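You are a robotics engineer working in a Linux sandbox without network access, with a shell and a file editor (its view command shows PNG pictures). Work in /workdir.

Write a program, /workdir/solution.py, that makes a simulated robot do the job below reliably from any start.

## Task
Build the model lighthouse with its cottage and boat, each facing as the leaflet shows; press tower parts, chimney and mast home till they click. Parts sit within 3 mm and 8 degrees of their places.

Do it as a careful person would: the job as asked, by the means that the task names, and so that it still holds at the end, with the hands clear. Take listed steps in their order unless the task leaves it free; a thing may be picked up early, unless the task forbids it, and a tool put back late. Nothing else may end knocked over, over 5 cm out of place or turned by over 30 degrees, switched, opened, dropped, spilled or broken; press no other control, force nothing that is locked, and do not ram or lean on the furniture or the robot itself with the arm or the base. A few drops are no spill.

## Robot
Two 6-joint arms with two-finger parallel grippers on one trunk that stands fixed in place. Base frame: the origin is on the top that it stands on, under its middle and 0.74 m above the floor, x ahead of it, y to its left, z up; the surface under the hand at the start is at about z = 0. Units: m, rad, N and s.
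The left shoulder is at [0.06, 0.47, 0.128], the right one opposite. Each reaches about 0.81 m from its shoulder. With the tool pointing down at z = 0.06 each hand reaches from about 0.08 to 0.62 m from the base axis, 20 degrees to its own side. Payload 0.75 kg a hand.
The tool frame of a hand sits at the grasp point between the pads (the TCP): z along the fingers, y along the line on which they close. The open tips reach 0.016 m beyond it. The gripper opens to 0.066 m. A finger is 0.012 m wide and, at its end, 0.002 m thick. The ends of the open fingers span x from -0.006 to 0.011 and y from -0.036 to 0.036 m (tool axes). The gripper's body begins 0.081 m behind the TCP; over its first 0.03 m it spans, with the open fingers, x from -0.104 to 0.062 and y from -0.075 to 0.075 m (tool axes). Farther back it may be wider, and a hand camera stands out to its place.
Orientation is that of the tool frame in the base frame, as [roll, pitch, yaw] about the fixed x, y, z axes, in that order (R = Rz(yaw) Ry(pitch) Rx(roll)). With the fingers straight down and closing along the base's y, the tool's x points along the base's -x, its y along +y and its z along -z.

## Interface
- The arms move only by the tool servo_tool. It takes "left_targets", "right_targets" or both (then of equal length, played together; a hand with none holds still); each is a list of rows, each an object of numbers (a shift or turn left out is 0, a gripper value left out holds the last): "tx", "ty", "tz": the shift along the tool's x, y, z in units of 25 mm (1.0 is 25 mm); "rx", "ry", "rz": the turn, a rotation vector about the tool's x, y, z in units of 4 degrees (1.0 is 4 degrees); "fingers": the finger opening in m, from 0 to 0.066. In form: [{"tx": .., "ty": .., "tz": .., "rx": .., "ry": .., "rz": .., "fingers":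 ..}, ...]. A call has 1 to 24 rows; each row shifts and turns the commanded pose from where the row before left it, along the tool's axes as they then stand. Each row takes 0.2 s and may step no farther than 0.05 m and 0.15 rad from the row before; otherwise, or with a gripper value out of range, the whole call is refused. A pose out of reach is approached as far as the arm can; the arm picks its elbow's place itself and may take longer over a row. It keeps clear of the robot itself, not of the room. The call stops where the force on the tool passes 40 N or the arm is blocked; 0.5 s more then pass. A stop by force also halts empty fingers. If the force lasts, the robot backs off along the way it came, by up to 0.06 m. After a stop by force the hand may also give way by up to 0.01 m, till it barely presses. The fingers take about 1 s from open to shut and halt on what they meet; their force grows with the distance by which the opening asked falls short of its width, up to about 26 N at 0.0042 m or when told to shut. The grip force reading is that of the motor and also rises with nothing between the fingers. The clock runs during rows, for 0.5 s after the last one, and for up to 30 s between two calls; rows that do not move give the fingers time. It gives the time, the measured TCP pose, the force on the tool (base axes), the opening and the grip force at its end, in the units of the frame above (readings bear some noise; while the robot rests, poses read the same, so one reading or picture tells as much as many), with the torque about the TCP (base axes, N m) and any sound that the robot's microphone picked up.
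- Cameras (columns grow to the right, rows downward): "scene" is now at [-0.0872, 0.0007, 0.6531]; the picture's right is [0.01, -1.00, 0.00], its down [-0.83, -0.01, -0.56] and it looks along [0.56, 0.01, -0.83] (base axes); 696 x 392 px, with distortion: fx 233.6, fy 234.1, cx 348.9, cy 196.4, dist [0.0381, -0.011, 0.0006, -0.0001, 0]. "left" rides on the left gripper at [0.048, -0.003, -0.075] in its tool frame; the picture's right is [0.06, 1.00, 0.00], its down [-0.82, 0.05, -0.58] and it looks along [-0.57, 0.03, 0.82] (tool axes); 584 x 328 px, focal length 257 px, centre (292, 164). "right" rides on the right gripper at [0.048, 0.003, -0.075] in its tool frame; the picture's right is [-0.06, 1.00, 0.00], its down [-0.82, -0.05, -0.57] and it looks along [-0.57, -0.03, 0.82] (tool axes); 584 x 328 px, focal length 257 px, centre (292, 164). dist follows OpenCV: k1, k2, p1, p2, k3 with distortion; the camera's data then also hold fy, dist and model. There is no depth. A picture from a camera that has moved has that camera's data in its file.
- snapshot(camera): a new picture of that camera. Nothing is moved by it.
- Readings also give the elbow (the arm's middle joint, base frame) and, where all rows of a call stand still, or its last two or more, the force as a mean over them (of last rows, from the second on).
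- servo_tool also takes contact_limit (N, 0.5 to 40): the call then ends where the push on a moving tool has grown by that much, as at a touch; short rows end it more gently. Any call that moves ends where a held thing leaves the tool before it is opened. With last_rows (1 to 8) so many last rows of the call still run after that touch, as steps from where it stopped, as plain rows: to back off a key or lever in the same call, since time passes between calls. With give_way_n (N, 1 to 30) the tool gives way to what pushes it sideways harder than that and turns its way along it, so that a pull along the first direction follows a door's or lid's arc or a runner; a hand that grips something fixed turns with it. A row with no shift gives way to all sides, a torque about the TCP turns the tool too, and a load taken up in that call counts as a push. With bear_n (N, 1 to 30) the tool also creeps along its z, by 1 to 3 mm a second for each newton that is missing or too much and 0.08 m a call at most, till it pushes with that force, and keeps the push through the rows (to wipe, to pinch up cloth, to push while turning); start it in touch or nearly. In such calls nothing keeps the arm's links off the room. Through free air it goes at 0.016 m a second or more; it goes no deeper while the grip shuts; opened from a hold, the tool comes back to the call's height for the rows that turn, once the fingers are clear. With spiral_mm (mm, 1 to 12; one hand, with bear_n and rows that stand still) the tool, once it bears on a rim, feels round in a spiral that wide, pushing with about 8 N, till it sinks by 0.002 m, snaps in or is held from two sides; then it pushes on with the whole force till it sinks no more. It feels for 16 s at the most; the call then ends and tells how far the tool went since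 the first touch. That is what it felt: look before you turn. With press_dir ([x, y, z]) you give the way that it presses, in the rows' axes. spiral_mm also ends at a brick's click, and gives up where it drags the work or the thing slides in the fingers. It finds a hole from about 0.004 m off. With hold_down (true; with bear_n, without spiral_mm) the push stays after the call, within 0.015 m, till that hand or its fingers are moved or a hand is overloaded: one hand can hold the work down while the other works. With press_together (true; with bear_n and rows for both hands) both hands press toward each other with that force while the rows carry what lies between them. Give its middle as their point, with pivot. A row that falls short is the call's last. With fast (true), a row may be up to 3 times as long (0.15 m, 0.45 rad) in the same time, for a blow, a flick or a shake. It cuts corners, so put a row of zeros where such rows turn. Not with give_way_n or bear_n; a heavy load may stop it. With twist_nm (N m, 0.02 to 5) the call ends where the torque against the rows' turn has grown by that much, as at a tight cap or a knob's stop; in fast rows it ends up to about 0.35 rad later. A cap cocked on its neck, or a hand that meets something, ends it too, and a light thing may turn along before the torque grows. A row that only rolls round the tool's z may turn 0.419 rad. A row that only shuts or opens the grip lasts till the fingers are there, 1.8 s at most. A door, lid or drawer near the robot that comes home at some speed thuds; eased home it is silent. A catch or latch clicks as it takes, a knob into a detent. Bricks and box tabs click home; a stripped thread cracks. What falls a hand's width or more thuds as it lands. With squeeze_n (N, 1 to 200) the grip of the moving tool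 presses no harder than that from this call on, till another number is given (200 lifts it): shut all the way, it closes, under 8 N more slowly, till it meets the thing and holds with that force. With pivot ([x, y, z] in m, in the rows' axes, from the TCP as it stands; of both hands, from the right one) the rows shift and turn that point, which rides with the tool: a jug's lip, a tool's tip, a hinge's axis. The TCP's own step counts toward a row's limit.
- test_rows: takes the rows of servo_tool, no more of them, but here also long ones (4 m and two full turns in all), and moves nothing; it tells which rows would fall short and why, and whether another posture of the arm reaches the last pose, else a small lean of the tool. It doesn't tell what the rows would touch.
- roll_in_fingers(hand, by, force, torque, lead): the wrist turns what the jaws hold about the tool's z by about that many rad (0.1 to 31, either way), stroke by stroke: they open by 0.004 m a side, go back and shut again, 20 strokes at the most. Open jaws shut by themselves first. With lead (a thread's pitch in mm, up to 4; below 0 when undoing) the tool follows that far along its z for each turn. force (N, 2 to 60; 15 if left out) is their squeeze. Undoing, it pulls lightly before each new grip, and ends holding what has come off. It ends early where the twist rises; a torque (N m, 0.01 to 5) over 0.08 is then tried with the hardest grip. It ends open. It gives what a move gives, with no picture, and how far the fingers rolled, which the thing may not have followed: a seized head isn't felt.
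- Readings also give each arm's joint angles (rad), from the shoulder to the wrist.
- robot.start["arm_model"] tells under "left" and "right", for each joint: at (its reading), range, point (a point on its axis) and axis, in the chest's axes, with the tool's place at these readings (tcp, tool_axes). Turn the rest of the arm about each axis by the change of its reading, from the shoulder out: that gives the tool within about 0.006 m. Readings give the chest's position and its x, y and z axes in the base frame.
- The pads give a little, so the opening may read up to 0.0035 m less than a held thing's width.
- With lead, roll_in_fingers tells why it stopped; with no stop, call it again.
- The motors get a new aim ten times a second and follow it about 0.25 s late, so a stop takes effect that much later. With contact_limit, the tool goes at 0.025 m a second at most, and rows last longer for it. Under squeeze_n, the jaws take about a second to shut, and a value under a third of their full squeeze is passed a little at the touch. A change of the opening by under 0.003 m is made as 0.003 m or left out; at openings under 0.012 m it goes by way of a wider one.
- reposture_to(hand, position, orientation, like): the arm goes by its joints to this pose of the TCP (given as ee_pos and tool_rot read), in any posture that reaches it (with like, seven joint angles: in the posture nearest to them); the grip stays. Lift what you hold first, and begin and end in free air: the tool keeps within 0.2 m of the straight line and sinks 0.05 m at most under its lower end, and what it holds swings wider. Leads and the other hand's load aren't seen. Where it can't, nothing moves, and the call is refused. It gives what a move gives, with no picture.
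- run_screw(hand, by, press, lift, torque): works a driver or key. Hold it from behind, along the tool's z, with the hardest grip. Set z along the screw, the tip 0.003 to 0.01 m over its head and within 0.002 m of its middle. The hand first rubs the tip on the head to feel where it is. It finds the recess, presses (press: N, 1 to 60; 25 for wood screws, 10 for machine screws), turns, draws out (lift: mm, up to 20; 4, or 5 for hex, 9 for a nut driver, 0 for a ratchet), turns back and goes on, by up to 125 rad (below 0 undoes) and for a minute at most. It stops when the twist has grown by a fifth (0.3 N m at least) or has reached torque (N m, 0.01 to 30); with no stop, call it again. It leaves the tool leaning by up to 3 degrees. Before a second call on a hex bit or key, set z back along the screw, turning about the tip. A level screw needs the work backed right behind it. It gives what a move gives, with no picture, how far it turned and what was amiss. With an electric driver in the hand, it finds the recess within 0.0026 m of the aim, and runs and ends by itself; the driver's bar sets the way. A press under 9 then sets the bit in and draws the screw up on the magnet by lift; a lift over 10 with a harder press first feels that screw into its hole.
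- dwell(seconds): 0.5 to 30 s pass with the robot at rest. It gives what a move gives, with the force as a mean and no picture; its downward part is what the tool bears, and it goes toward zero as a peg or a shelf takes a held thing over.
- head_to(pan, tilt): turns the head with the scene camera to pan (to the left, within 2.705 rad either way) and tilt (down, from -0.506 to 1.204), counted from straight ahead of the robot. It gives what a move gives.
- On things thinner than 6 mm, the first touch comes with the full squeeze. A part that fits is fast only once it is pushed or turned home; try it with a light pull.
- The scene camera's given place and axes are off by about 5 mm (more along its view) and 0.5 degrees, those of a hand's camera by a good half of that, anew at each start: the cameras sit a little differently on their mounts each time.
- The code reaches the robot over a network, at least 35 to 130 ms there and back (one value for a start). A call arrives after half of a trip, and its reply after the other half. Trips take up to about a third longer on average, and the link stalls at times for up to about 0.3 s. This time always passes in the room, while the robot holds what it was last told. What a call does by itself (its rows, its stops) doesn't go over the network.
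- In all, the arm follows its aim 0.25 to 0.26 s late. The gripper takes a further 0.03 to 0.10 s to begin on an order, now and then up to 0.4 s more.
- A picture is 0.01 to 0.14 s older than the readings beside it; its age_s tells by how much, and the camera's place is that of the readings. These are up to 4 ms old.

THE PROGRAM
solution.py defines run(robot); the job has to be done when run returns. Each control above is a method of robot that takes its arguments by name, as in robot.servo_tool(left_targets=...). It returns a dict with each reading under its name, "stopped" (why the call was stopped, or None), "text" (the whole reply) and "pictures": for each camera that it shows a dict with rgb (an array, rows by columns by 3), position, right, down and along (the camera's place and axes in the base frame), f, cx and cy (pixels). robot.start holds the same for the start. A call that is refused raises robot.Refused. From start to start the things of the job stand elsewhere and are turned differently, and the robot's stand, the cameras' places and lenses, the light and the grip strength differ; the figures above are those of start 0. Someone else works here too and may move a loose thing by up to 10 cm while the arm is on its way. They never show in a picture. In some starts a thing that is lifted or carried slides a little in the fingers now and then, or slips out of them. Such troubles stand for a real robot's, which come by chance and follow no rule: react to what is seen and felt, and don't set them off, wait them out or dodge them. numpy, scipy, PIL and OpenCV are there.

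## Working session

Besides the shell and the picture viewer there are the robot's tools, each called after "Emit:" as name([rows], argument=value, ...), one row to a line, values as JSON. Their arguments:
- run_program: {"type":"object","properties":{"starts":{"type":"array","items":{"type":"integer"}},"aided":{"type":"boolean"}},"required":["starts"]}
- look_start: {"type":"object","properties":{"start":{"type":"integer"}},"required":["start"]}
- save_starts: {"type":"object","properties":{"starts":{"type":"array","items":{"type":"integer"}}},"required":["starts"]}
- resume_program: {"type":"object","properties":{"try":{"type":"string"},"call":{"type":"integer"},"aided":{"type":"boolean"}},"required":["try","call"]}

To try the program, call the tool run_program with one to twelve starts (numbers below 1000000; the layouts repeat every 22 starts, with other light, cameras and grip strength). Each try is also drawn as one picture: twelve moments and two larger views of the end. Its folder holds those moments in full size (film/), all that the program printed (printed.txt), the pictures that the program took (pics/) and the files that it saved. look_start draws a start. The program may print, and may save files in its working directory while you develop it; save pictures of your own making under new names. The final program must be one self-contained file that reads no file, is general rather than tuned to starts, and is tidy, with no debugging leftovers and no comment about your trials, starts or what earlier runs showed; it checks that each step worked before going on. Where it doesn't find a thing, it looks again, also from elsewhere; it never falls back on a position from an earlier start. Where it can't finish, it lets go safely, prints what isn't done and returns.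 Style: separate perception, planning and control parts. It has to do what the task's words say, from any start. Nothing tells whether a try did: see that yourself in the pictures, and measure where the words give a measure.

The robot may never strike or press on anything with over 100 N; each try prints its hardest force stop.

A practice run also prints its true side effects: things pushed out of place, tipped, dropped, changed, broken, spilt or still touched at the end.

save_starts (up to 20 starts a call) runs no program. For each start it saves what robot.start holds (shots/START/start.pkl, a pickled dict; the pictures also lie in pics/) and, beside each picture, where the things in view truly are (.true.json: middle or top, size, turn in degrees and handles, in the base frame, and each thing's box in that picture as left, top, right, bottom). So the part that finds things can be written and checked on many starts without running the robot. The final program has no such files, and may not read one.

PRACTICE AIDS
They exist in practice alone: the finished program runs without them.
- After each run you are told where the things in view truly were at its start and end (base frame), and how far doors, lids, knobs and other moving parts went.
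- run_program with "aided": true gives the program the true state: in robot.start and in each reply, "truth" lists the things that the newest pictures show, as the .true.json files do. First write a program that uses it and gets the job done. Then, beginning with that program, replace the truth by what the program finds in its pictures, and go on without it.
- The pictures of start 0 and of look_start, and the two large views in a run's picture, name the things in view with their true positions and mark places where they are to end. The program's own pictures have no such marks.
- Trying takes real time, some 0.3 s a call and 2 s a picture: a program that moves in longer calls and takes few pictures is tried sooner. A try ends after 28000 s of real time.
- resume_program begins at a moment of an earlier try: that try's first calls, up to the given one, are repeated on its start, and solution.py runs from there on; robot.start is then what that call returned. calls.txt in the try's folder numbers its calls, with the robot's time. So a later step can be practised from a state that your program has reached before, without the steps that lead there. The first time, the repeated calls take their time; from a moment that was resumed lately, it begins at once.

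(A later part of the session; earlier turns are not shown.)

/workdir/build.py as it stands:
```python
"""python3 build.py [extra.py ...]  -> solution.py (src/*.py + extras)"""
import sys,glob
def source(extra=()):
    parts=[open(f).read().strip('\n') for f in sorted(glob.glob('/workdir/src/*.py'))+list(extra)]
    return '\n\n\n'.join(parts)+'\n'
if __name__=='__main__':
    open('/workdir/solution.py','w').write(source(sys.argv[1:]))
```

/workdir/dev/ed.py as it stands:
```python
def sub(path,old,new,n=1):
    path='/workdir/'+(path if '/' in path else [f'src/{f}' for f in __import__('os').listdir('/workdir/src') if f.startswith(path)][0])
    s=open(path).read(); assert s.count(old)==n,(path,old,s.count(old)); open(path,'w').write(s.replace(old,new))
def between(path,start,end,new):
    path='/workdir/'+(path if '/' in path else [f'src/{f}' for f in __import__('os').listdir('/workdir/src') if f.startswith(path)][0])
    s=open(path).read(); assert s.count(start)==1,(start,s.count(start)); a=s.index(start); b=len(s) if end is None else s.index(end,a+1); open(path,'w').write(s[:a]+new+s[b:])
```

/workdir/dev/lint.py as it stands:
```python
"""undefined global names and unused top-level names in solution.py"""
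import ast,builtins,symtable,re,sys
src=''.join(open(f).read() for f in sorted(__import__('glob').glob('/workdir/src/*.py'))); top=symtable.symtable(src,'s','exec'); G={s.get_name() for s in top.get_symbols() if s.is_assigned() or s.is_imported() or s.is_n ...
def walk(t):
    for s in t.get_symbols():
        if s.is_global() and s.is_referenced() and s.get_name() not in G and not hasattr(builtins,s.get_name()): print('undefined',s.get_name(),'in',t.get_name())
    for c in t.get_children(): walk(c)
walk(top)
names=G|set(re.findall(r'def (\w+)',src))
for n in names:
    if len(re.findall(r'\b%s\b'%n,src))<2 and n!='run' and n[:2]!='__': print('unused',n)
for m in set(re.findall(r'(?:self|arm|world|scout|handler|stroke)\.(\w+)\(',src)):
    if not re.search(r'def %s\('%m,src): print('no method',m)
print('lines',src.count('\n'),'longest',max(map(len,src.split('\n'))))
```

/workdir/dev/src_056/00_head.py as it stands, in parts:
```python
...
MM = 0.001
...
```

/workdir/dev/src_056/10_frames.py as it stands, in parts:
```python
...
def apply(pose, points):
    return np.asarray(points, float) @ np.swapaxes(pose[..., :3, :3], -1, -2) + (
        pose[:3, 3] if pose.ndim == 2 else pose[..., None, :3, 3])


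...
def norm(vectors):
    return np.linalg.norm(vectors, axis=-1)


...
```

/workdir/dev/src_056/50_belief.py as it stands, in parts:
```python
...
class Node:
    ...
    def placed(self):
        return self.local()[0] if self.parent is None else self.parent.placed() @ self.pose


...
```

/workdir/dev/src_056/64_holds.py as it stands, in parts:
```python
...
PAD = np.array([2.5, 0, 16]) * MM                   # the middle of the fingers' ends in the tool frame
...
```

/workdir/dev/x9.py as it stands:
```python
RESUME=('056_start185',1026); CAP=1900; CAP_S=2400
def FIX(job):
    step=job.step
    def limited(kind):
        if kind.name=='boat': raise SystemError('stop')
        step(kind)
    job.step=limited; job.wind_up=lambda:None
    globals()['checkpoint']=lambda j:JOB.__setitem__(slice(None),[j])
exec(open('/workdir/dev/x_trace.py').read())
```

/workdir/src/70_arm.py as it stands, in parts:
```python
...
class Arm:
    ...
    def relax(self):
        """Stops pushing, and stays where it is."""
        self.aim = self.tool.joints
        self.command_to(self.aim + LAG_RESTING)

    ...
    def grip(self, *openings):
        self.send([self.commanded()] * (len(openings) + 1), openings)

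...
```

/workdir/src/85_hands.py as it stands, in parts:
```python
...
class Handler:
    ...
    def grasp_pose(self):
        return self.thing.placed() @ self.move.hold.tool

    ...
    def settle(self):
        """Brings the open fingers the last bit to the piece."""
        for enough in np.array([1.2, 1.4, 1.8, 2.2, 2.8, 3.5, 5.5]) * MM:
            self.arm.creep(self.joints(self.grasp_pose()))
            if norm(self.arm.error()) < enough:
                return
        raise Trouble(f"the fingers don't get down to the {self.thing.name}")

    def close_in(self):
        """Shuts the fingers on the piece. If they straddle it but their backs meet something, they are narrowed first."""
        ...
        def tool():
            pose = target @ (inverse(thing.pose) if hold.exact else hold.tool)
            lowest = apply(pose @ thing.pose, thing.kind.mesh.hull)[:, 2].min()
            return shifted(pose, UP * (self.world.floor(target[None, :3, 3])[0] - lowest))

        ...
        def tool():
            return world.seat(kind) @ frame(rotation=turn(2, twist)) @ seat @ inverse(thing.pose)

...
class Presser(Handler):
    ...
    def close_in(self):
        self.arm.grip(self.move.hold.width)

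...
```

```bash
cd /workdir && export OMP_NUM_THREADS=1 OPENBLAS_NUM_THREADS=1; python3 dev/sm.py 057_start185 | cut -c1-160; sed -n 1,60p runs/057_start185/log.txt | cut -c1-170
```

```text
# 057_start185
  1026 examine roof   0.66 m3631 True
  1032 roof L20   [T1052 something is in the way of the left hand] [T1059 something is in the way of the left hand]
  1059 back off  
  1066 examine roof   0.62 m3730 True
  1070 roof L10   [T1089 something is in the way of the left hand] [T1095 something is in the way of the left hand]
  1095 back off  
  1102 examine roof   0.65 m4025 True
  1106 roof L20   [T1126 something is in the way of the left hand] [T1132 something is in the way of the left hand]
  1132 back off  
  1139 examine roof   0.58 0.62 m8700 True
  1147 roof L10   [T1165 something is in the way of the left hand] [T1171 something is in the way of the left hand]
  1171 back off  
  1178 examine roof   0.72 m4312 True
  1181 roof L10   [T1200 something is in the way of the left hand] [T1206 something is in the way of the left hand]
  1206 back off  
  1213 examine roof   0.58 0.62 m9131 True
  1221 roof L30   [T1240 something is in the way of the left hand] [T1247 something is in the way of the left hand]
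  1247 back off  
  1254 examine roof   0.59 0.62 m8399 True
  1262 roof L30 > DOWN 30  
  1315 examine roof   0.75 m3669 True
  1319 roof L35 > 36 x1 p9 
  1378 inspect roof   True [0.2 0.0 0.4 | -1.1 0.5 -1.6] [0.2 0.0 0.4 | -1.1 0.5 -1.6]
  1386 chimney L-35 > 55 x1 p30 
  1450 inspect chimney   True [0.3 0.0 1.9 | -0.9 -1.5 0.0]
  1459 press again chimney  
  1459 chimney L37 top x1 p18  snap
== 1026 examine roof [0.429 0.351 0.023]
    1029 travel e[-4.8 -2.1 2.8] lag -1 -17 -3 0 -1 5 F 10 -0 7 op 66.1 
    1031 travel e[-1.2 -1.5 0.6] lag 0 -3 -4 2 -4 0 F -2 0 2 op 66.1 
  look 1032 l ft 0.89 boat 0.57 
  recognised 0.66 True
  facings best 0 margin 3631
  examined True 
== 1032 pick roof left exact w40 lean 20 at [0.429 0.352 0.024] q [ 0.15  0.29  1.96  0.43  0.88 -1.73]
    1033 grip e[-1.6 -2.2 0.8] lag 2 -2 -4 -6 -5 9 F -0 0 2 op 56.0 
    1035 travel e[-1.6 0.2 0.9] lag -2 0 -18 6 8 -3 F -10 1 -1 op 56.0 
  look 1036 l islan 0.72 ft 0.94 boat 0.69 roof 0.71 
    1037 creep e[3.0 1.1 3.8] lag 3 -5 0 7 -6 -7 F -2 1 4 op 56.0 
    1038 creep e[2.0 0.3 3.9] lag 3 0 0 6 -6 -7 F 2 1 5 op 56.0 
  look 1039 l islan 0.74 ft 0.95 boat 0.69 roof 0.68 
    1040 creep e[1.4 -0.8 1.3] lag 2 -1 0 4 -3 -8 F 2 0 5 op 56.0 
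    1041 creep e[0.9 -0.2 -0.4] lag 0 -1 -2 6 4 -4 F 2 -0 4 op 56.0 
    1042 creep e[-0.1 -0.2 0.2] lag 2 -2 0 3 -2 -1 F -0 0 4 op 56.0 
  look 1043 l islan 0.72 ft 0.97 boat 0.47 roof 0.60 
    1044 creep e[0.5 -0.4 0.1] lag 1 -4 3 6 -5 -5 F 2 0 5 op 56.0 
    1045 creep e[-0.5 -0.4 0.0] lag 0 -4 3 7 -7 -6 F 2 0 5 op 56.0 
    1046 creep e[-0.7 -0.3 0.3] lag 0 -4 4 8 -11 -6 F 1 0 4 op 56.0 
    1047 creep e[0.2 -1.1 0.0] lag -1 -5 5 5 -10 -7 F 2 -0 8 op 56.3 
  look 1048 l islan 0.78 ft 0.98 roof 0.61 
    1049 creep e[0.9 -1.0 2.8] lag 0 0 6 1 -13 -8 F 3 2 15 op 56.5 
    1050 creep e[0.9 -1.0 2.8] lag 1 4 6 -4 -14 -9 F 2 2 18 op 56.5 
    1051 creep e[1.0 -0.9 2.8] lag 1 9 4 -7 -10 -16 F 3 1 19 op 56.8 
TROUBLE 1052 something is in the way of the left hand
    1053 cmd e[-0.1 0.2 0.2] lag 0 -19 -4 3 -2 -9 F -3 1 2 op 56.3 
    1054 grip e[-0.6 -0.3 0.4] lag 0 -18 -5 0 -3 3 F -3 0 -2 op 45.2 
    1055 creep e[0.9 -1.2 3.1] lag -1 -1 -6 -5 0 -3 F -9 1 6 op 45.2 
    1056 creep e[0.8 -1.3 3.0] lag -2 2 -5 -5 -1 -9 F -8 2 8 op 45.2 
    1057 creep e[0.9 -1.3 3.0] lag -4 6 -4 -6 -1 -14 F -3 -0 9 op 45.2 
    1058 creep e[0.9 -1.2 2.9] lag -5 10 -3 -6 -2 -19 F -7 -0 12 op 45.5 
TROUBLE 1059 something is in the way of the left hand
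== 1059 back off
    1060 cmd e[-0.0 0.1 0.3] lag 0 -19 -4 0 -2 -2 F 8 -1 -1 op 45.2 
    1061 grip e[0.3 0.3 0.4] lag 1 -18 -5 -2 0 0 F 2 -1 0 op 56.0 
    1062 creep e[-0.6 1.3 -2.3] lag 2 -26 -11 1 6 0 F 3 -1 -7 op 56.3 
    1063 creep e[-2.5 1.0 -1.3] lag 1 -22 -16 5 6 -2 F 0 0 -8 op 56.3 
    1064 creep e[-0.9 0.1 -0.5] lag 0 -24 -14 6 3 -7 F -0 0 -8 op 56.3 
    1065 creep e[-0.5 -0.1 -1.4] lag 0 -28 -11 8 0 -6 F 0 -0 -7 op 56.3 
== 1066 examine roof [0.429 0.351 0.024]
    1067 grip e[-1.8 2.0 1.7] lag -2 -20 -18 2 6 1 F 0 -1 -7 op 66.1 
    1069 travel e[0.0 1.9 1.2] lag 3 -2 -14 0 -5 4 F -9 1 0 op 66.1 
  look 1070 l islan 0.76 ft 0.95 
  recognised 0.62 True
  facings best 0 margin 3730
  examined True 
== 1070 pick roof left exact w40 lean 10 at [0.43  0.351 0.024] q [ 0.24  0.29  1.94  0.2   0.88 -1.49]
    1071 grip e[0.7 1.8 0.3] lag 2 -5 -12 2 -3 2 F -10 2 -0 op 56.0 
    1073 travel e[-1.9 0.6 1.8] lag 0 -23 -15 -1 2 -3 F -1 -0 -5 op 56.0 
  look 1074 l islan 0.83 ft 0.98 boat 0.68 roof 0.64 
    1075 creep e[2.5 -0.6 4.8] lag -1 -3 -2 2 -2 -5 F 0 1 4 op 56.0 
    1076 creep e[1.6 -0.0 3.4] lag 0 0 -1 1 -4 1 F 2 -0 5 op 56.0 
  look 1077 l islan 0.76 ft 0.94 boat 0.72 roof 0.67 
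    1078 creep e[1.3 0.5 0.1] lag 1 -1 -4 1 3 4 F 1 0 4 op 56.0 
    1079 creep e[0.7 -0.2 0.8] lag 0 -2 0 7 -2 0 F 2 1 4 op 56.0 
    1080 creep e[-0.3 -0.6 0.1] lag 0 -3 0 2 -4 -4 F 2 0 4 op 56.0 
  look 1081 l islan 0.60 ft 0.96 boat 0.51 roof 0.59 
    1082 creep e[0.3 -0.3 0.8] lag 0 -3 3 2 -9 -8 F 2 -0 4 op 56.0 
```

View /workdir/runs/057_start185/v1048.jpg

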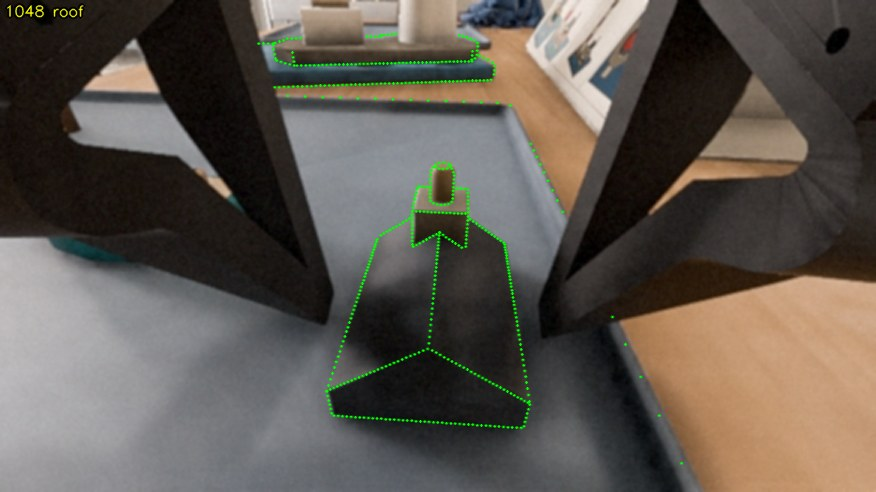

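```bash
cd /workdir && sed -n 150,329p src/20_shapes.py
```

```text
    grips: tuple = ()       # azimuth of the lean (degrees), width, point of contact, how far behind the fingertips
    fold: int = 1           # in so many turns about its axis it looks and fits the same
    edge_grips: tuple = ()  # on upright edges or pegs: azimuth, width, how far down the fingertips go, how early they let go
    facings: int = 1        # in so many turns about its axis only its details tell which way it faces
    rise: float = None      # how high over its seat it comes clear, if that is more than the depth
    reversible: bool = False    # both its ends are alike
    stand: str = None       # what it comes standing in
    top: tuple = None       # the opening and the height at which the fingertips press it home
    slippery: bool = False  # they slip off its top easily
    wobbly: bool = False    # it can tilt on its peg, but clicks only when upright

    def __post_init__(self):
        self.rise, self.lathed, self.large = self.rise or self.depth, self.round or self.facings > 4, self.mesh.radius > 0.1
        if self.lathed:
            self.mesh.turned = self.mesh.paint[self.mesh.sides[:, 0]] != PANE


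ROCK = np.array([(-99.8, 65.6), (-113.7, 39.9), (-111.8, -5.2), (-95.8, -30.2), (-49.1, -33.4), (-22.2, -12.2),
                 (-21.3, -4.3), (29.7, -5.9), (69.6, 6.1), (79.6, 40.1), (61.6, 68.2), (-33.9, 66.5)])
SEA_TOP, ROCK_TOP, TRAY_FLOOR = 16, 30, 4
TOWER_AT, COTTAGE_AT, BOAT_AT = (-66, 18), (26, 34), (62, -43)


def island_kind():
    sea = rectangle(240, 150)
    pieces = [closed([level(inset(sea, 2), 0), level(sea, 2), level(sea, SEA_TOP - 2), level(inset(sea, 2), SEA_TOP)], "sea"),
              loft([level(ROCK, SEA_TOP), level(ROCK, ROCK_TOP - 2), level(inset(ROCK, 1.4), ROCK_TOP),
                    level(ROCK * 0 + (-45, 25), ROCK_TOP)], "rock"),
              square_peg(22, 22, ROCK_TOP, 40, TOWER_AT), square_peg(36, 18, ROCK_TOP, 38, COTTAGE_AT),
              square_peg(26, 11, SEA_TOP, 23, BOAT_AT)]
    pieces += [prism(rectangle(23, 7.3, (-66, -36.3 - 7.3 * step)), SEA_TOP, 26 - 4 * step, "stone") for step in range(3)]
    return Kind("island", Mesh(pieces), [block(240, 150, 0, SEA_TOP), block(94, 100, 0, ROCK_TOP, (-67, 16), 22),
                                         block(130, 74, 0, ROCK_TOP, (15, 31), 15), block(23, 22, 0, 25, (-66, -43)),
                                         block(22, 22, 0, 40, TOWER_AT), block(36, 18, 0, 38, COTTAGE_AT),
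                                         block(26, 11, 0, 23, BOAT_AT)])


def ring_kind(name, material, below, above, peg, on, seat, height=34, door=False):
    pieces = [lathe([(0, 0), (below, 0), (above, height), (0, height)], material, count=40),
              round_peg(peg, height, height + 10)]
    if door:
        pieces.append(pane(-6.2, 6.2, 2, 25, -below - 0.1, y_high=-below + 1.4))
    grips = [(azimuth, below + above, (0, 0, height * 0.55), 13) for azimuth in (range(0, 360, 15) if door else [0])]
    return Kind(name, Mesh(pieces), [drum(below, 0, height / 2), drum((below + above) / 2, 0, height),
                                     drum(peg, 0, height + 10)], not door, on, seat, 10, True, tuple(grips),
                facings=72 if door else 1, top=(0, height + 10))


def tower_kinds():
    gallery = [lathe([(0, 0), (17.1, 0), (27, 9), (27, 20.7), (23.8, 20.7), (23.8, 14), (0, 14)], "black", count=40),
               lathe([(12, 14), (12, 20.5), (11, 22), (4, 22), (4, 14), (0, 14)], ["wood"] * 3 + ["black"] * 2)]
    beacon = [lathe([(0, 0), (2.7, 0), (3.65, 1.5), (3.65, 7.5), (7.45, 7.5), (7.45, 20.1), (4.9, 24.1), (0, 25.8)], "yellow", count=24)]
    glass = [lathe([(12, 0), (15.6, 0), (15.6, 38), (12, 38), (12, 0)], "glass", count=40)]
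    dome = [lathe([(0, 0), (11, 0), (11, 6.4), (18.5, 6.4), (19, 14), (18, 16), (15, 21), (10.5, 26), (2.4, 29.6),
                   (2.4, 35), (3.8, 35.5), (1.8, 40), (0, 40)], ["red"] * 9 + ["brass"] * 3)]
    return [
        ring_kind("foot", "white", 29, 26.6, 13.4, "island", (*TOWER_AT, ROCK_TOP), 38, door=True),
        ring_kind("wide red ring", "red", 26.2, 24, 12.1, "foot", (0, 0, 38)),
        ring_kind("wide white ring", "white", 24.1, 21.8, 10.3, "wide red ring", (0, 0, 34)),
        ring_kind("narrow red ring", "red", 21.1, 18.9, 9.2, "wide white ring", (0, 0, 34)),
        ring_kind("narrow white ring", "white", 19.1, 17.2, 7.4, "narrow red ring", (0, 0, 34)),
        Kind("gallery", Mesh(gallery), [drum(17, 0, 22), drum(22, 4, 21), drum(27, 9, 21)], True, "narrow white ring", (0, 0, 34),
             10, True, ((0, 54, (0, 0, 15), 8),), top=(13, 22)),
        Kind("beacon", Mesh(beacon), [drum(3, 0, 8), drum(7.5, 8, 26)], True, "gallery", (0, 0, 14.2), 6.2, False,
             ((0, 15, (0, 0, 17.5), 4),), rise=7.8, stand="holder"),
        Kind("glass", Mesh(glass, clear=True), [drum(15.6, 0, 38)], True, "gallery", (0, 0, 14), 8, True, ((0, 31, (0, 0, 25), 12),),
             rise=27, reversible=True, top=(26.5, 38), slippery=True),
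        Kind("dome", Mesh(dome), [drum(11, 0, 26), drum(19, 6.4, 18), drum(4, 0, 40)], True, "glass", (0, 0, 31.6), 6.4, True,
             ((0, 38, (0, 0, 11.5), 7),), top=(14, 27.5), slippery=True)]


def cottage_kinds():
    walls = [prism(rectangle(52, 34), 0, 27.5, "white"), square_peg(32, 16, 27.5, 35), pane(-4.4, 4.4, 0.3, 17.7, -17.1),
             pane(12, 20, 10.5, 19.2, -17.1), pane(-20, -12, 10.5, 19.2, -17.1)]
    gables = [np.array([(x, -20, 0), (x, 20, 0), (x, 20, 8.5), (x, 0, 22.7), (x, -20, 8.5)]) for x in (-28, 28)]
    stack = np.array([(10, -7, 17.7), (24, -7, 17.7), (24, 0, 22.7), (24, 7, 17.7), (10, 7, 17.7), (10, 0, 22.7)])
    roof = [closed(gables, "slate"), closed([stack, level(stack[:, :2], 28.6)], "white"), round_peg(3, 28.6, 38, (17, 0), 16)]
    chimney = [lathe([(3.5, 8), (3.5, 0), (6.3, 0), (6.3, 16), (3.5, 16), (3.5, 8)], ["black"] + ["clay"] * 3 + ["black"], count=24)]
    return [
        Kind("cottage", Mesh(walls), [block(52, 34, 0, 27.5), block(32, 16, 0, 35)], False, "island", (*COTTAGE_AT, ROCK_TOP),
             8, False, tuple((azimuth, 52 if azimuth % 180 else 34, (0, 0, 17), 11) for azimuth in (0, 90, 180, 270)), facings=2),
        Kind("roof", Mesh(roof), [*(block(56, depth, 0, 23.2 - 0.355 * depth) for depth in (40, 30, 20, 10, 2)),
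                                  block(14, 14, 0, 28.6, (17, 0)), drum(3, 0, 38, (17, 0))], False, "cottage", (0, 0, 27.5), 7.5, False,
             tuple((azimuth, 56, (0, 0, 11), 7) if azimuth % 180 else (azimuth, 40, (0, 0, 6), 4) for azimuth in (0, 90, 180, 270)),
             facings=2),
        Kind("chimney", Mesh(chimney), [drum(6.3, 0, 16)], True, "roof", (17, 0, 28.6), 9.4, True, ((0, 12.6, (0, 0, 9), 4.5),),
             reversible=True, top=(8, 16), wobbly=True)]


def boat_kinds():
    side = [(-36, 11), (-22.3, 14), (9.8, 14), (26, 8)]
    plan = np.array([(x, -y) for x, y in side] + [(36, 0)] + side[::-1])
    boat = [loft([level(plan * 0, 0), level(plan, 0), level(plan, 17.5), level(plan * (0.915, 0.86) - (0.3, 0), 17.51),
                  level(plan * 0, 17.51)], ["teal"] * 3 + ["wood"]),
            square_peg(10, 10, 17.5, 24.8, (-19, 0)), round_peg(2.6, 17.5, 27, (13, 0), 16)]
    wheelhouse = [prism(rectangle(18, 18), 0, 18.5, "yellow"), prism(rectangle(20.4, 20.4), 18.5, 20, "white")]
    wheelhouse += [pane(-5.3, 5.3, 10.2, 14.8, -9.1, quarter) for quarter in range(4)]
    mast = [lathe([(0, 0), (6, 0), (6, 16), (2.5, 16), (1.8, 58.4), (3.2, 61), (1.9, 64), (0, 64)],
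                  ["brown"] * 4 + ["red"] * 3, count=20)]
    return [
        Kind("boat", Mesh(boat), [block(56, 28, 0, 17.5, (-8, 0), 5), block(30, 14, 0, 17.5, (21, 0), 7),
                                  block(10, 10, 0, 24.8, (-19, 0)), drum(2.6, 0, 27, (13, 0))], False, "island",
             (BOAT_AT[0] + 2, BOAT_AT[1], SEA_TOP), 7, False, ((0, 28, (-5, 0, 10), 7), (180, 28, (-5, 0, 10), 7)), facings=2,
             edge_grips=tuple((azimuth, 5.2, (13, 0, 18.8), 0) for azimuth in range(0, 360, 15))),
        Kind("wheelhouse", Mesh(wheelhouse), [block(19, 19, 0, 20)], False, "boat", (-19, 0, 17.5), 7.3, False,
             ((0, 20, (0, 0, 12), 6),), fold=4, edge_grips=((45, 26, (0, 0, 4.5), 0), (45, 26, (0, 0, 6), 4.5)), top=(0, 20)),
        Kind("mast", Mesh(mast), [drum(6, 0, 16), drum(3, 0, 64)], True, "boat", (13, 0, 17.5), 9.5, True,
             ((0, 12, (0, 0, 10), 5),), stand="peg", top=(6, 16), wobbly=True)]


def fixture_kinds():
    tray = [loft([level(rounded(*size), z) for *size, z in [(264, 313, 14, 0), (271, 321, 14, 6), (268, 318, 12.5, 13),
                                                           (262, 312, 10, 13), (255, 305, 8, 4), (0, 0, 0, 4)]], "tray")]
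    rims = [block(8, 321, 0, 13, (x, 0)) for x in (-131.5, 131.5)] + [block(271, 8, 0, 13, (0, y)) for y in (-156.5, 156.5)]
    slope = frame((0, -0.095, 0), turn(0, -30 * DEG))
    board = prism(rectangle(420, 3), 0, 305, "card")
    leaflet = [prism(rectangle(420, 193), 0, 2, "card"), (apply(slope, board[0] * MM) / MM, *board[1:])]
    leaflet += [closed([np.array([(x + side, -92, 2), (x + side, 84, 2), (x + side, 22, 200)]) for side in (-1.5, 1.5)], "card")
                for x in (-126, 126)]
    return [Kind("tray", Mesh(tray, soft=True), [block(262, 312, 0, TRAY_FLOOR), *rims]),
            Kind("leaflet", Mesh(leaflet), [block(420, 193, 0, 2), block(420, 4, 0, 305, pose=slope), block(256, 110, 0, 150, (0, 30))]),
            Kind("holder", Mesh([lathe([(0, 0), (9.6, 0), (9.6, 11), (0, 11)], "wood", count=24)]), [drum(9.6, 0, 11)], True),
            Kind("peg", Mesh([round_peg(2.6, 0, 8, count=12)]), [drum(2.6, 0, 8)], True)]


PARTS = tower_kinds() + cottage_kinds() + boat_kinds()    # in the order of the leaflet's steps
KINDS = {kind.name: kind for kind in [island_kind(), *PARTS, *fixture_kinds()]}


def stack(kind):
    """The pieces from the island up to this one."""
    return [] if kind.on is None else stack(KINDS[kind.on]) + [kind]


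def lying(kind, down):
    """The pose of a piece on the ground with this direction of its own pointing down."""
    rotation = turn(1, np.arccos(np.clip(-down[2], -1, 1))) @ turn(2, -np.arctan2(down[1], down[0]))
    return frame(-UP * (kind.mesh.hull @ rotation[2]).min(), rotation)


def distinct(kind, downs, angle):
    """Those of the directions that lie at least an angle apart, allowing for the piece's symmetry."""
    kept = []
    for down in downs:
        if kind.lathed:
            down = np.array([np.hypot(*down[:2]), 0, -abs(down[2]) if kind.reversible else down[2]])
        alike = turn(2, np.arange(kind.fold) * 2 * np.pi / kind.fold) @ down
        if not kept or (alike @ np.transpose(kept)).max() < np.cos(angle):
            kept.append(down)
    return kept


@lru_cache
def rests(kind):
    """The poses in which a piece lies firmly on level ground, upright first."""
    hull = ConvexHull(kind.mesh.hull)
    cones = kind.mesh.hull[hull.simplices] - kind.mesh.middle
    volumes = np.abs(np.linalg.det(cones))
    points = kind.mesh.hull - kind.mesh.middle - volumes @ cones.sum(1) / 4 / volumes.sum()
    rocked = turn(2, np.arange(12) * 30 * DEG) @ turn(1, 16 * DEG) @ -UP
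    downs = sorted(hull.equations[:, :3], key=lambda down: (points @ down).max())
    firm = [down for down in downs
            if (points @ (rocked @ lying(kind, down)[:3, :3]).T).max(0).min() > (points @ down).max() - 0.1 * MM]
    return [lying(kind, down) for down in distinct(kind, [-UP] + firm, 25 * DEG)]


@lru_cache
def tumbles(kind):
    """Poses with every side down, as a piece has that leans on something."""
    heights = np.linspace(-1, 1, 400)
    downs = turn(2, np.arange(400) * 2.4)[:, :, 0] * np.sqrt(1 - heights ** 2)[:, None] + np.outer(heights, UP)
    return [shifted(lying(kind, down), UP * lift) for down in distinct(kind, downs, (15 if kind.lathed else 26) * DEG)
            for lift in (0, 7 * MM)]


def finger_hulls(opening):
    """Convex clouds of points in the tool frame that enclose what a hand's camera sees of its fingers."""
    wedge = [(-2.5, 0, 16), (7.5, 0, 16), (7.5, 1.5, 16), (25, 2, -60), (25, 27, -60), (-14, 2.5, -75), (-14, 90, -75)]
    bar = [(x, y, z) for x, z in ((26, -43), (32, -50), (20, -60)) for y in (6, 30)]
    return [(np.array(cloud) * MM + (0, opening / 2, 0)) * (1, side, 1) for cloud in (wedge, bar) for side in (1, -1)]
```

```bash
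cd /workdir && grep -E -B3 "^TROUBLE|grip .* op 3[0-9]" runs/057_start185/log.txt | grep -E "creep|TROUBLE|grip" | cut -c1-110 | sed -n 1,60p; grep "pick roof" runs/057_start185/log.txt; for r in 056_start180 056_start176; do grep -E -B3 "^TROUBLE.*in the way" runs/$r/log.txt | cut -c1-110; done
```

```text
    1049 creep e[0.9 -1.0 2.8] lag 0 0 6 1 -13 -8 F 3 2 15 op 56.5 
    1050 creep e[0.9 -1.0 2.8] lag 1 4 6 -4 -14 -9 F 2 2 18 op 56.5 
    1051 creep e[1.0 -0.9 2.8] lag 1 9 4 -7 -10 -16 F 3 1 19 op 56.8 
TROUBLE 1052 something is in the way of the left hand
    1056 creep e[0.8 -1.3 3.0] lag -2 2 -5 -5 -1 -9 F -8 2 8 op 45.2 
    1057 creep e[0.9 -1.3 3.0] lag -4 6 -4 -6 -1 -14 F -3 -0 9 op 45.2 
    1058 creep e[0.9 -1.2 2.9] lag -5 10 -3 -6 -2 -19 F -7 -0 12 op 45.5 
TROUBLE 1059 something is in the way of the left hand
    1087 creep e[0.9 0.3 3.4] lag 3 5 3 2 -12 1 F -4 2 13 op 56.3 
    1088 creep e[1.2 0.3 3.2] lag 4 8 5 3 -14 0 F 2 2 20 op 56.8 
TROUBLE 1089 something is in the way of the left hand
    1092 creep e[1.0 0.1 3.6] lag 0 0 -5 0 -2 -3 F -10 3 6 op 45.5 
    1093 creep e[1.1 0.1 3.6] lag 0 4 -3 1 -5 -6 F -5 1 12 op 45.8 
    1094 creep e[1.2 0.1 3.4] lag 0 8 -2 3 -6 -9 F -11 3 14 op 45.8 
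TROUBLE 1095 something is in the way of the left hand
    1124 creep e[0.4 0.4 3.7] lag -1 5 0 3 -5 13 F 3 -4 16 op 56.5 
    1125 creep e[0.3 0.4 3.6] lag -2 10 -1 6 -7 20 F -5 2 17 op 56.3 
TROUBLE 1126 something is in the way of the left hand
    1129 creep e[-0.2 0.2 3.7] lag 0 0 -6 -1 -8 13 F -6 3 8 op 45.5 
    1130 creep e[-0.1 0.2 3.5] lag -1 5 -6 0 -10 21 F -14 7 16 op 45.5 
    1131 creep e[0.1 -0.1 3.3] lag -1 8 -3 -1 -17 27 F -17 6 19 op 45.5 
TROUBLE 1132 something is in the way of the left hand
    1162 creep e[-0.0 -0.3 0.5] lag 4 2 -6 -4 0 2 F 2 -0 5 op 66.1 
    1164 creep e[0.3 -0.3 3.1] lag 3 8 -4 -4 -4 -1 F -3 2 14 op 66.1 
TROUBLE 1165 something is in the way of the left hand
    1168 creep e[0.7 -0.7 3.3] lag 0 0 -7 -1 0 1 F -2 -0 4 op 60.9 
    1169 creep e[0.7 -0.7 3.1] lag 0 4 -7 -3 1 3 F -7 2 7 op 60.9 
    1170 creep e[0.7 -0.7 3.0] lag 0 9 -8 -5 2 7 F -4 -0 12 op 60.9 
TROUBLE 1171 something is in the way of the left hand
    1198 creep e[0.0 0.3 3.2] lag 0 7 -1 -3 -8 10 F 0 -1 12 op 56.5 
    1199 creep e[0.0 0.3 3.1] lag 1 11 -1 -5 -10 16 F -5 2 15 op 56.3 
TROUBLE 1200 something is in the way of the left hand
    1203 creep e[-0.5 -0.0 3.3] lag 0 1 -10 -1 -1 12 F -1 -1 8 op 45.8 
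    1204 creep e[-0.6 0.2 3.3] lag 0 6 -11 -2 -5 9 F -9 5 8 op 45.2 
    1205 creep e[-0.4 0.2 3.1] lag 0 11 -11 -2 -8 9 F -11 4 12 op 45.8 
TROUBLE 1206 something is in the way of the left hand
    1238 creep e[-0.5 -0.2 3.1] lag 4 7 0 5 -12 -5 F -3 3 13 op 56.3 
    1239 creep e[-0.2 -0.3 3.0] lag 5 11 0 4 -14 -9 F -2 3 17 op 56.3 
TROUBLE 1240 something is in the way of the left hand
    1244 creep e[0.6 -0.3 3.2] lag 0 3 -4 0 -6 -14 F -10 1 8 op 45.2 
    1245 creep e[0.6 -0.3 3.2] lag 0 8 -4 0 -8 -21 F -6 1 12 op 45.2 
    1246 creep e[0.6 -0.2 3.1] lag 2 10 -3 -5 -12 -21 F -11 2 16 op 45.2 
TROUBLE 1247 something is in the way of the left hand
    1281 creep e[-0.5 0.2 2.2] lag -4 9 -4 3 -10 8 F -11 4 15 op 56.0 
    1282 creep e[-0.4 0.2 2.3] lag -6 9 -2 8 -18 9 F -3 -3 19 op 56.0 
    1283 creep e[-0.4 0.2 2.2] lag -9 10 0 12 -25 9 F -5 -1 20 op 56.0 
    1284 grip e[0.5 -1.0 2.0] lag -9 13 -4 9 -13 16 F -2 -1 19 op 39.1 
== 1032 pick roof left exact w40 lean 20 at [0.429 0.352 0.024] q [ 0.15  0.29  1.96  0.43  0.88 -1.73]
== 1070 pick roof left exact w40 lean 10 at [0.43  0.351 0.024] q [ 0.24  0.29  1.94  0.2   0.88 -1.49]
== 1106 pick roof left exact w40 lean 20 at [0.43  0.349 0.024] q [ 0.49  0.4   1.8  -0.37  1.11  2.23]
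== 1147 pick roof left exact w56 lean 10 at [0.431 0.35  0.024] q [ 0.35  0.23  2.03 -0.1   0.7   0.39]
== 1181 pick roof left exact w40 lean 10 at [0.431 0.35  0.023] q [ 0.41  0.35  1.85 -0.22  1.    2.06]
== 1221 pick roof left exact w40 lean 30 at [0.431 0.354 0.024] q [ 0.06  0.33  1.98  0.65  0.93 -1.97]
== 1262 pick roof left exact w40 lean 30 at [0.431 0.346 0.025] q [ 0.56  0.47  1.73 -0.5   1.23  2.33]
== 1319 pick roof left exact w56 lean 35 at [0.608 0.349 0.024] q [ 0.39  0.63  1.48 -0.73  0.74  1.39]
    1050 creep e[3.5 0.8 5.0] lag 9 4 10 0 -2 -18 F 3 -2 9 op 65.9 
    1051 creep e[3.5 0.7 5.0] lag 12 8 12 6 0 -24 F 4 -3 9 op 65.9 
    1052 creep e[3.3 0.7 4.7] lag 15 11 14 8 0 -35 F 2 2 11 op 65.9 
TROUBLE 1053 something is in the way of the left hand
--
    1084 creep e[2.7 1.7 5.0] lag 8 3 0 -1 0 -11 F -1 4 8 op 65.8 
    1085 creep e[2.8 1.5 4.8] lag 10 6 1 5 -3 -23 F -7 4 13 op 65.4 
    1086 creep e[2.8 1.6 4.6] lag 12 9 2 8 -6 -32 F -3 3 12 op 65.8 
TROUBLE 1087 something is in the way of the left hand
    1056 creep e[1.7 -0.4 3.7] lag 2 7 -14 -11 16 -4 F -6 2 5 op 31.3 
    1057 creep e[1.5 -0.1 3.8] lag 2 8 -11 -6 15 -15 F -10 4 6 op 31.0 
    1058 creep e[1.5 -0.0 3.8] lag 3 11 -10 -5 18 -22 F -7 3 7 op 31.0 
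TROUBLE 1059 something is in the way of the left hand
--
  look 1090 l islan 0.84 chimn 0.94 
    1091 creep e[-4.0 -9.2 8.0] lag 13 6 -5 -3 0 -5 F -17 10 9 op 28.8 
    1092 creep e[-3.5 -8.9 8.0] lag 7 7 4 -8 -5 -6 F -6 4 12 op 29.2 
TROUBLE 1093 something is in the way of the left hand
--
    1123 creep e[4.1 2.0 6.0] lag 20 -8 18 -2 -11 0 F -16 13 7 op 33.5 
  look 1124 l islan 0.77 chimn 0.87 
    1125 creep e[-13.8 -20.4 0.6] lag -14 11 -27 -4 10 -4 F -14 7 6 op 34.2 
TROUBLE 1126 something is in the way of the left hand
--
    1155 creep e[-1.2 -6.2 7.4] lag -3 4 2 -13 2 -2 F -4 2 11 op 29.2 
    1156 creep e[-0.9 -6.1 7.4] lag -9 9 1 -10 10 -14 F -3 1 12 op 29.2 
    1157 creep e[-0.9 -6.1 7.4] lag -13 8 13 -12 6 -19 F 3 -4 13 op 29.2 
TROUBLE 1158 something is in the way of the left hand
```

View /workdir/runs/057_start185/film.png

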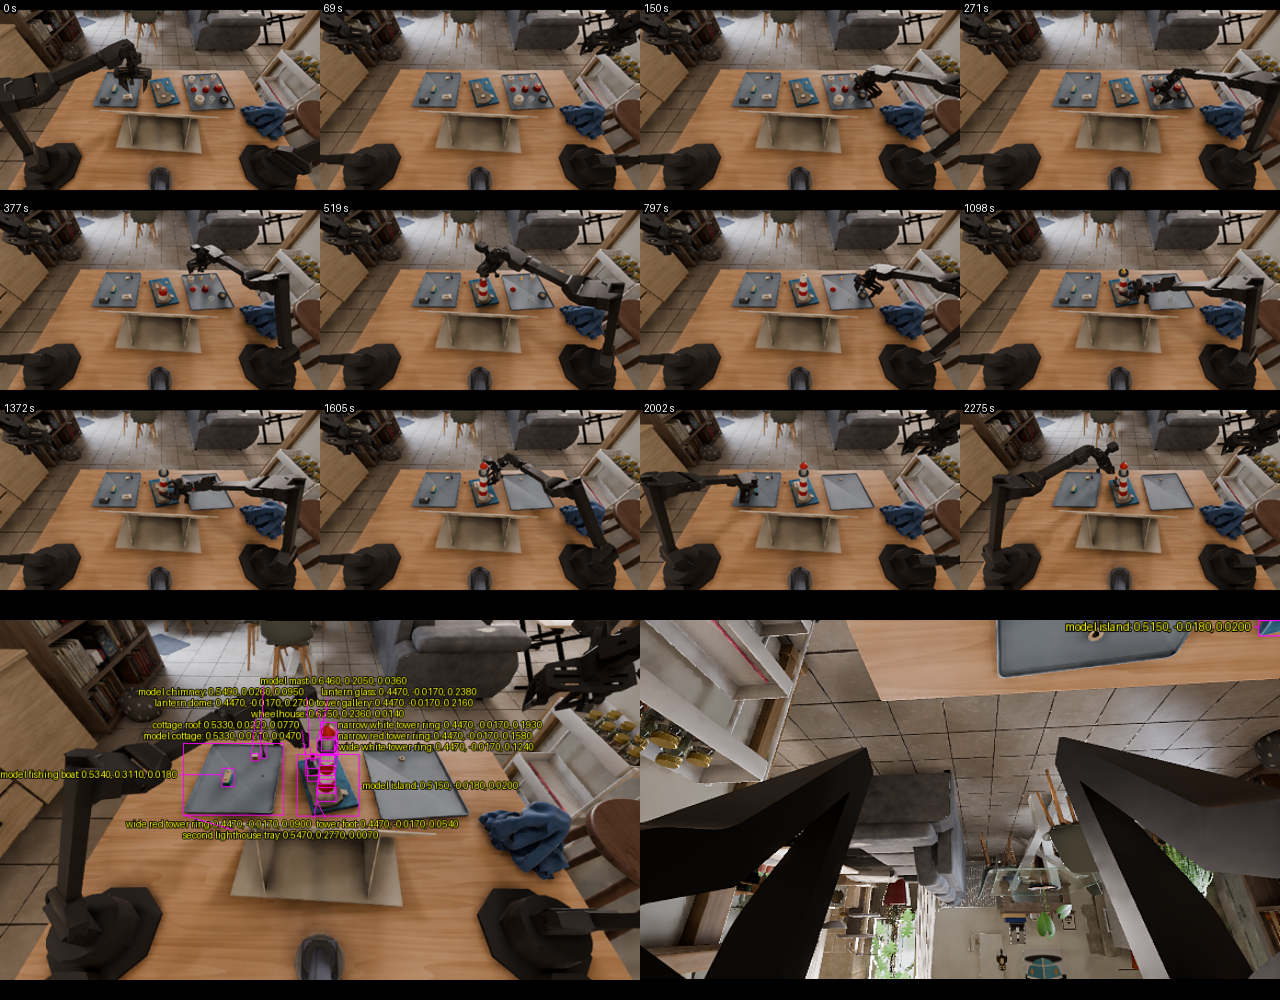

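```bash
cd /workdir && cat > /tmp/e58.py <<'EOF'
from ed import *
between('85','    def close_in(self):\n        """Shuts the fingers on the piece.','        arm.grip(*(opening','''    def close_in(self):
        """Shuts the fingers on the piece, also if they are stopped just short of their aim."""
        arm, thing, hold = self.arm, self.thing, self.move.hold
        try:
            self.settle()
        except Trouble:
            if norm(apply(arm.tool.placed(), PAD) - apply(self.grasp_pose(), PAD)) > 4 * MM:
                raise
            arm.relax()
''')
EOF
PYTHONPATH=dev python3 /tmp/e58.py && python3 dev/lint.py && python3 build.py dev/x9.py
```

```text
lines 2936 longest 145
```

Emit:
resume_program(try="056_start185", call=1026)

```text
start 185: the program ran to its end; ended at 1939 s after 280 calls; force stops 0; side effects: none; picture: runs/058_start185/film.png
truly, at the start (base frame, m): model island middle [0.516, -0.018, 0.02], turned 14.0 degrees; model beacon middle [0.631, -0.293, 0.02], turned 95.0 degrees; model cottage middle [0.449, 0.21, 0.022], turned 99.0 degrees; cottage roof middle [0.432, 0.348, 0.023], turned -93.0 degrees; model fishing boat middle [0.531, 0.311, 0.018], turned 0.0 degrees; wheelhouse middle [0.632, 0.236, 0.014], turned 97.0 degrees; tower foot middle [0.431, -0.237, 0.028], turned 80.0 degrees; wide red tower ring middle [0.539, -0.384, 0.026], turned 95.0 degrees; wide white tower ring middle [0.62, -0.216, 0.026], turned 95.0 degrees; narrow red tower ring middle [0.527, -0.299, 0.026], turned 95.0 degrees; narrow white tower ring middle [0.638, -0.37, 0.026], turned 95.0 degrees; tower gallery middle [0.439, -0.392, 0.015], turned 95.0 degrees; lantern glass middle [0.432, -0.312, 0.023],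 turned 95.0 degrees; lantern dome middle [0.525, -0.219, 0.024], turned 95.0 degrees; model chimney middle [0.601, 0.11, 0.007], turned -58.0 degrees; model mast middle [0.644, 0.206, 0.036], turned 89.0 degrees
truly, at the end (base frame, m): model island middle [0.515, -0.018, 0.02], turned 14.0 degrees; model cottage middle [0.532, 0.022, 0.047], turned 14.0 degrees; cottage roof middle [0.531, 0.022, 0.077], turned 14.0 degrees; model fishing boat middle [0.532, 0.311, 0.018], turned 0.0 degrees; wheelhouse middle [0.632, 0.236, 0.014], turned 97.0 degrees; tower foot middle [0.447, -0.017, 0.054], turned 15.0 degrees; wide red tower ring middle [0.447, -0.017, 0.09], turned 142.0 degrees; wide white tower ring middle [0.447, -0.017, 0.124], turned 120.0 degrees; narrow red tower ring middle [0.447, -0.017, 0.158], turned 149.0 degrees; narrow white tower ring middle [0.447, -0.017, 0.193], turned 149.0 degrees; tower gallery middle [0.447, -0.017, 0.216], turned -171.0 degrees; lantern glass middle [0.447, -0.017, 0.238], turned -147.0 degrees; lantern dome middle [0.447, -0.017, 0.27], turned 152.0 degrees; model chimney middle [0.548, 0.026, 0.095], turned 92.0 degrees; model mast middle [0.644, 0.206, 0.036], turned 89.0 degrees; second lighthouse tray middle [0.545, 0.278, 0.007], turned 89.0 degrees
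, line 2958, in run
    job.build()
    ~~~~~~~~~^^
  File "solution.py", line 2845, in build
    self.step(kind)
    ~~~~~~~~~^^^^^^
  File "solution.py", line 2969, in limited
    if kind.name=='boat': raise SystemError('stop')
                          ^^^^^^^^^^^^^^^^^^^^^^^^^
SystemError: stop

calls 1306 real 422
```

```bash
cd /workdir && export OMP_NUM_THREADS=1 OPENBLAS_NUM_THREADS=1; python3 dev/sm.py 058_start185 | cut -c1-160; rm -rf dev/src_058; cp -r src dev/src_058; python3 build.py && python3 -c "import ast;ast.parse(open('solution.py').read())" && grep -nE "open\(|pickle|exec\(|import |truth|print\(" solution.py; sed -n 1,31p solution.py; md5sum solution.py
```

```text
# 058_start185
  1026 examine roof   0.66 m3591 True
  1032 roof L20 > DOWN 20   [T1052 something is in the way of the left hand]
  1084 examine roof   0.74 m5235 True
  1088 roof L35 > 37 x1 p9 
  1145 inspect roof   cotta@1148:.33 True [-0.8 0.6 0.4 | -0.1 0.2 -0.0] [-0.8 0.6 0.4 | -0.1 0.2 -0.0]
  1153 chimney L-35 > 56 x3 p27  [T1249 the left arm is held back]
  1256 inspect chimney   True [0.5 -0.2 1.9 | -0.9 -1.9 0.1]
  1265 press again chimney  
  1265 chimney L37 top x1 p18  snap
10:from collections import Counter, defaultdict
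11:from contextlib import suppress
12:from dataclasses import dataclass, field, replace
13:from functools import lru_cache
15:import cv2
16:import numpy as np
17:from scipy.sparse.csgraph import dijkstra
18:from scipy.spatial import ConvexHull
19:from scipy.spatial.transform import Rotation
1400:def footprint(kind, pose):
1411:    own = footprint(kind, pose)
1412:    others = [footprint(thing.kind, thing.placed()) for thing in world.present()
2826:            print(f"Trying again: {trouble}")
2935:            print(f"The {handler.thing.name} is still in the {handler.arm.side} hand.")
2941:            print(f"Not done: {self.unheard} of the joints gave no click.")
2943:            print("Not done: " + ", ".join(kind.name for kind in self.pending()) + ".")
2945:            print("The model is built.")
2960:        print(f"Giving up: {reason}.")
"""Builds the model lighthouse, its cottage and its boat on the island.

Geometry    frames, the shapes of the kit and the kinematics of the arms
Perception  finds things in pictures and keeps a joint estimate of things, arms and cameras
Planning    chooses grasps, regrasps, viewpoints and collision-free paths
Control     moves the soft arms accurately, picks, fits, presses and checks each part

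Lengths are in metres and angles in radians, except in the shapes, which are drawn in millimetres.
"""
from collections import Counter, defaultdict
from contextlib import suppress
from dataclasses import dataclass, field, replace
from functools import lru_cache

import cv2
import numpy as np
from scipy.sparse.csgraph import dijkstra
from scipy.spatial import ConvexHull
from scipy.spatial.transform import Rotation

MM = 0.001
DEG = np.pi / 180
UP = np.array([0.0, 0.0, 1.0])


class Trouble(Exception):
    """A step did not work."""


class GiveUp(Exception):
    """The job can't be finished."""
9c33a32f3d26bf0c8be2caf564264c39  solution.py
```

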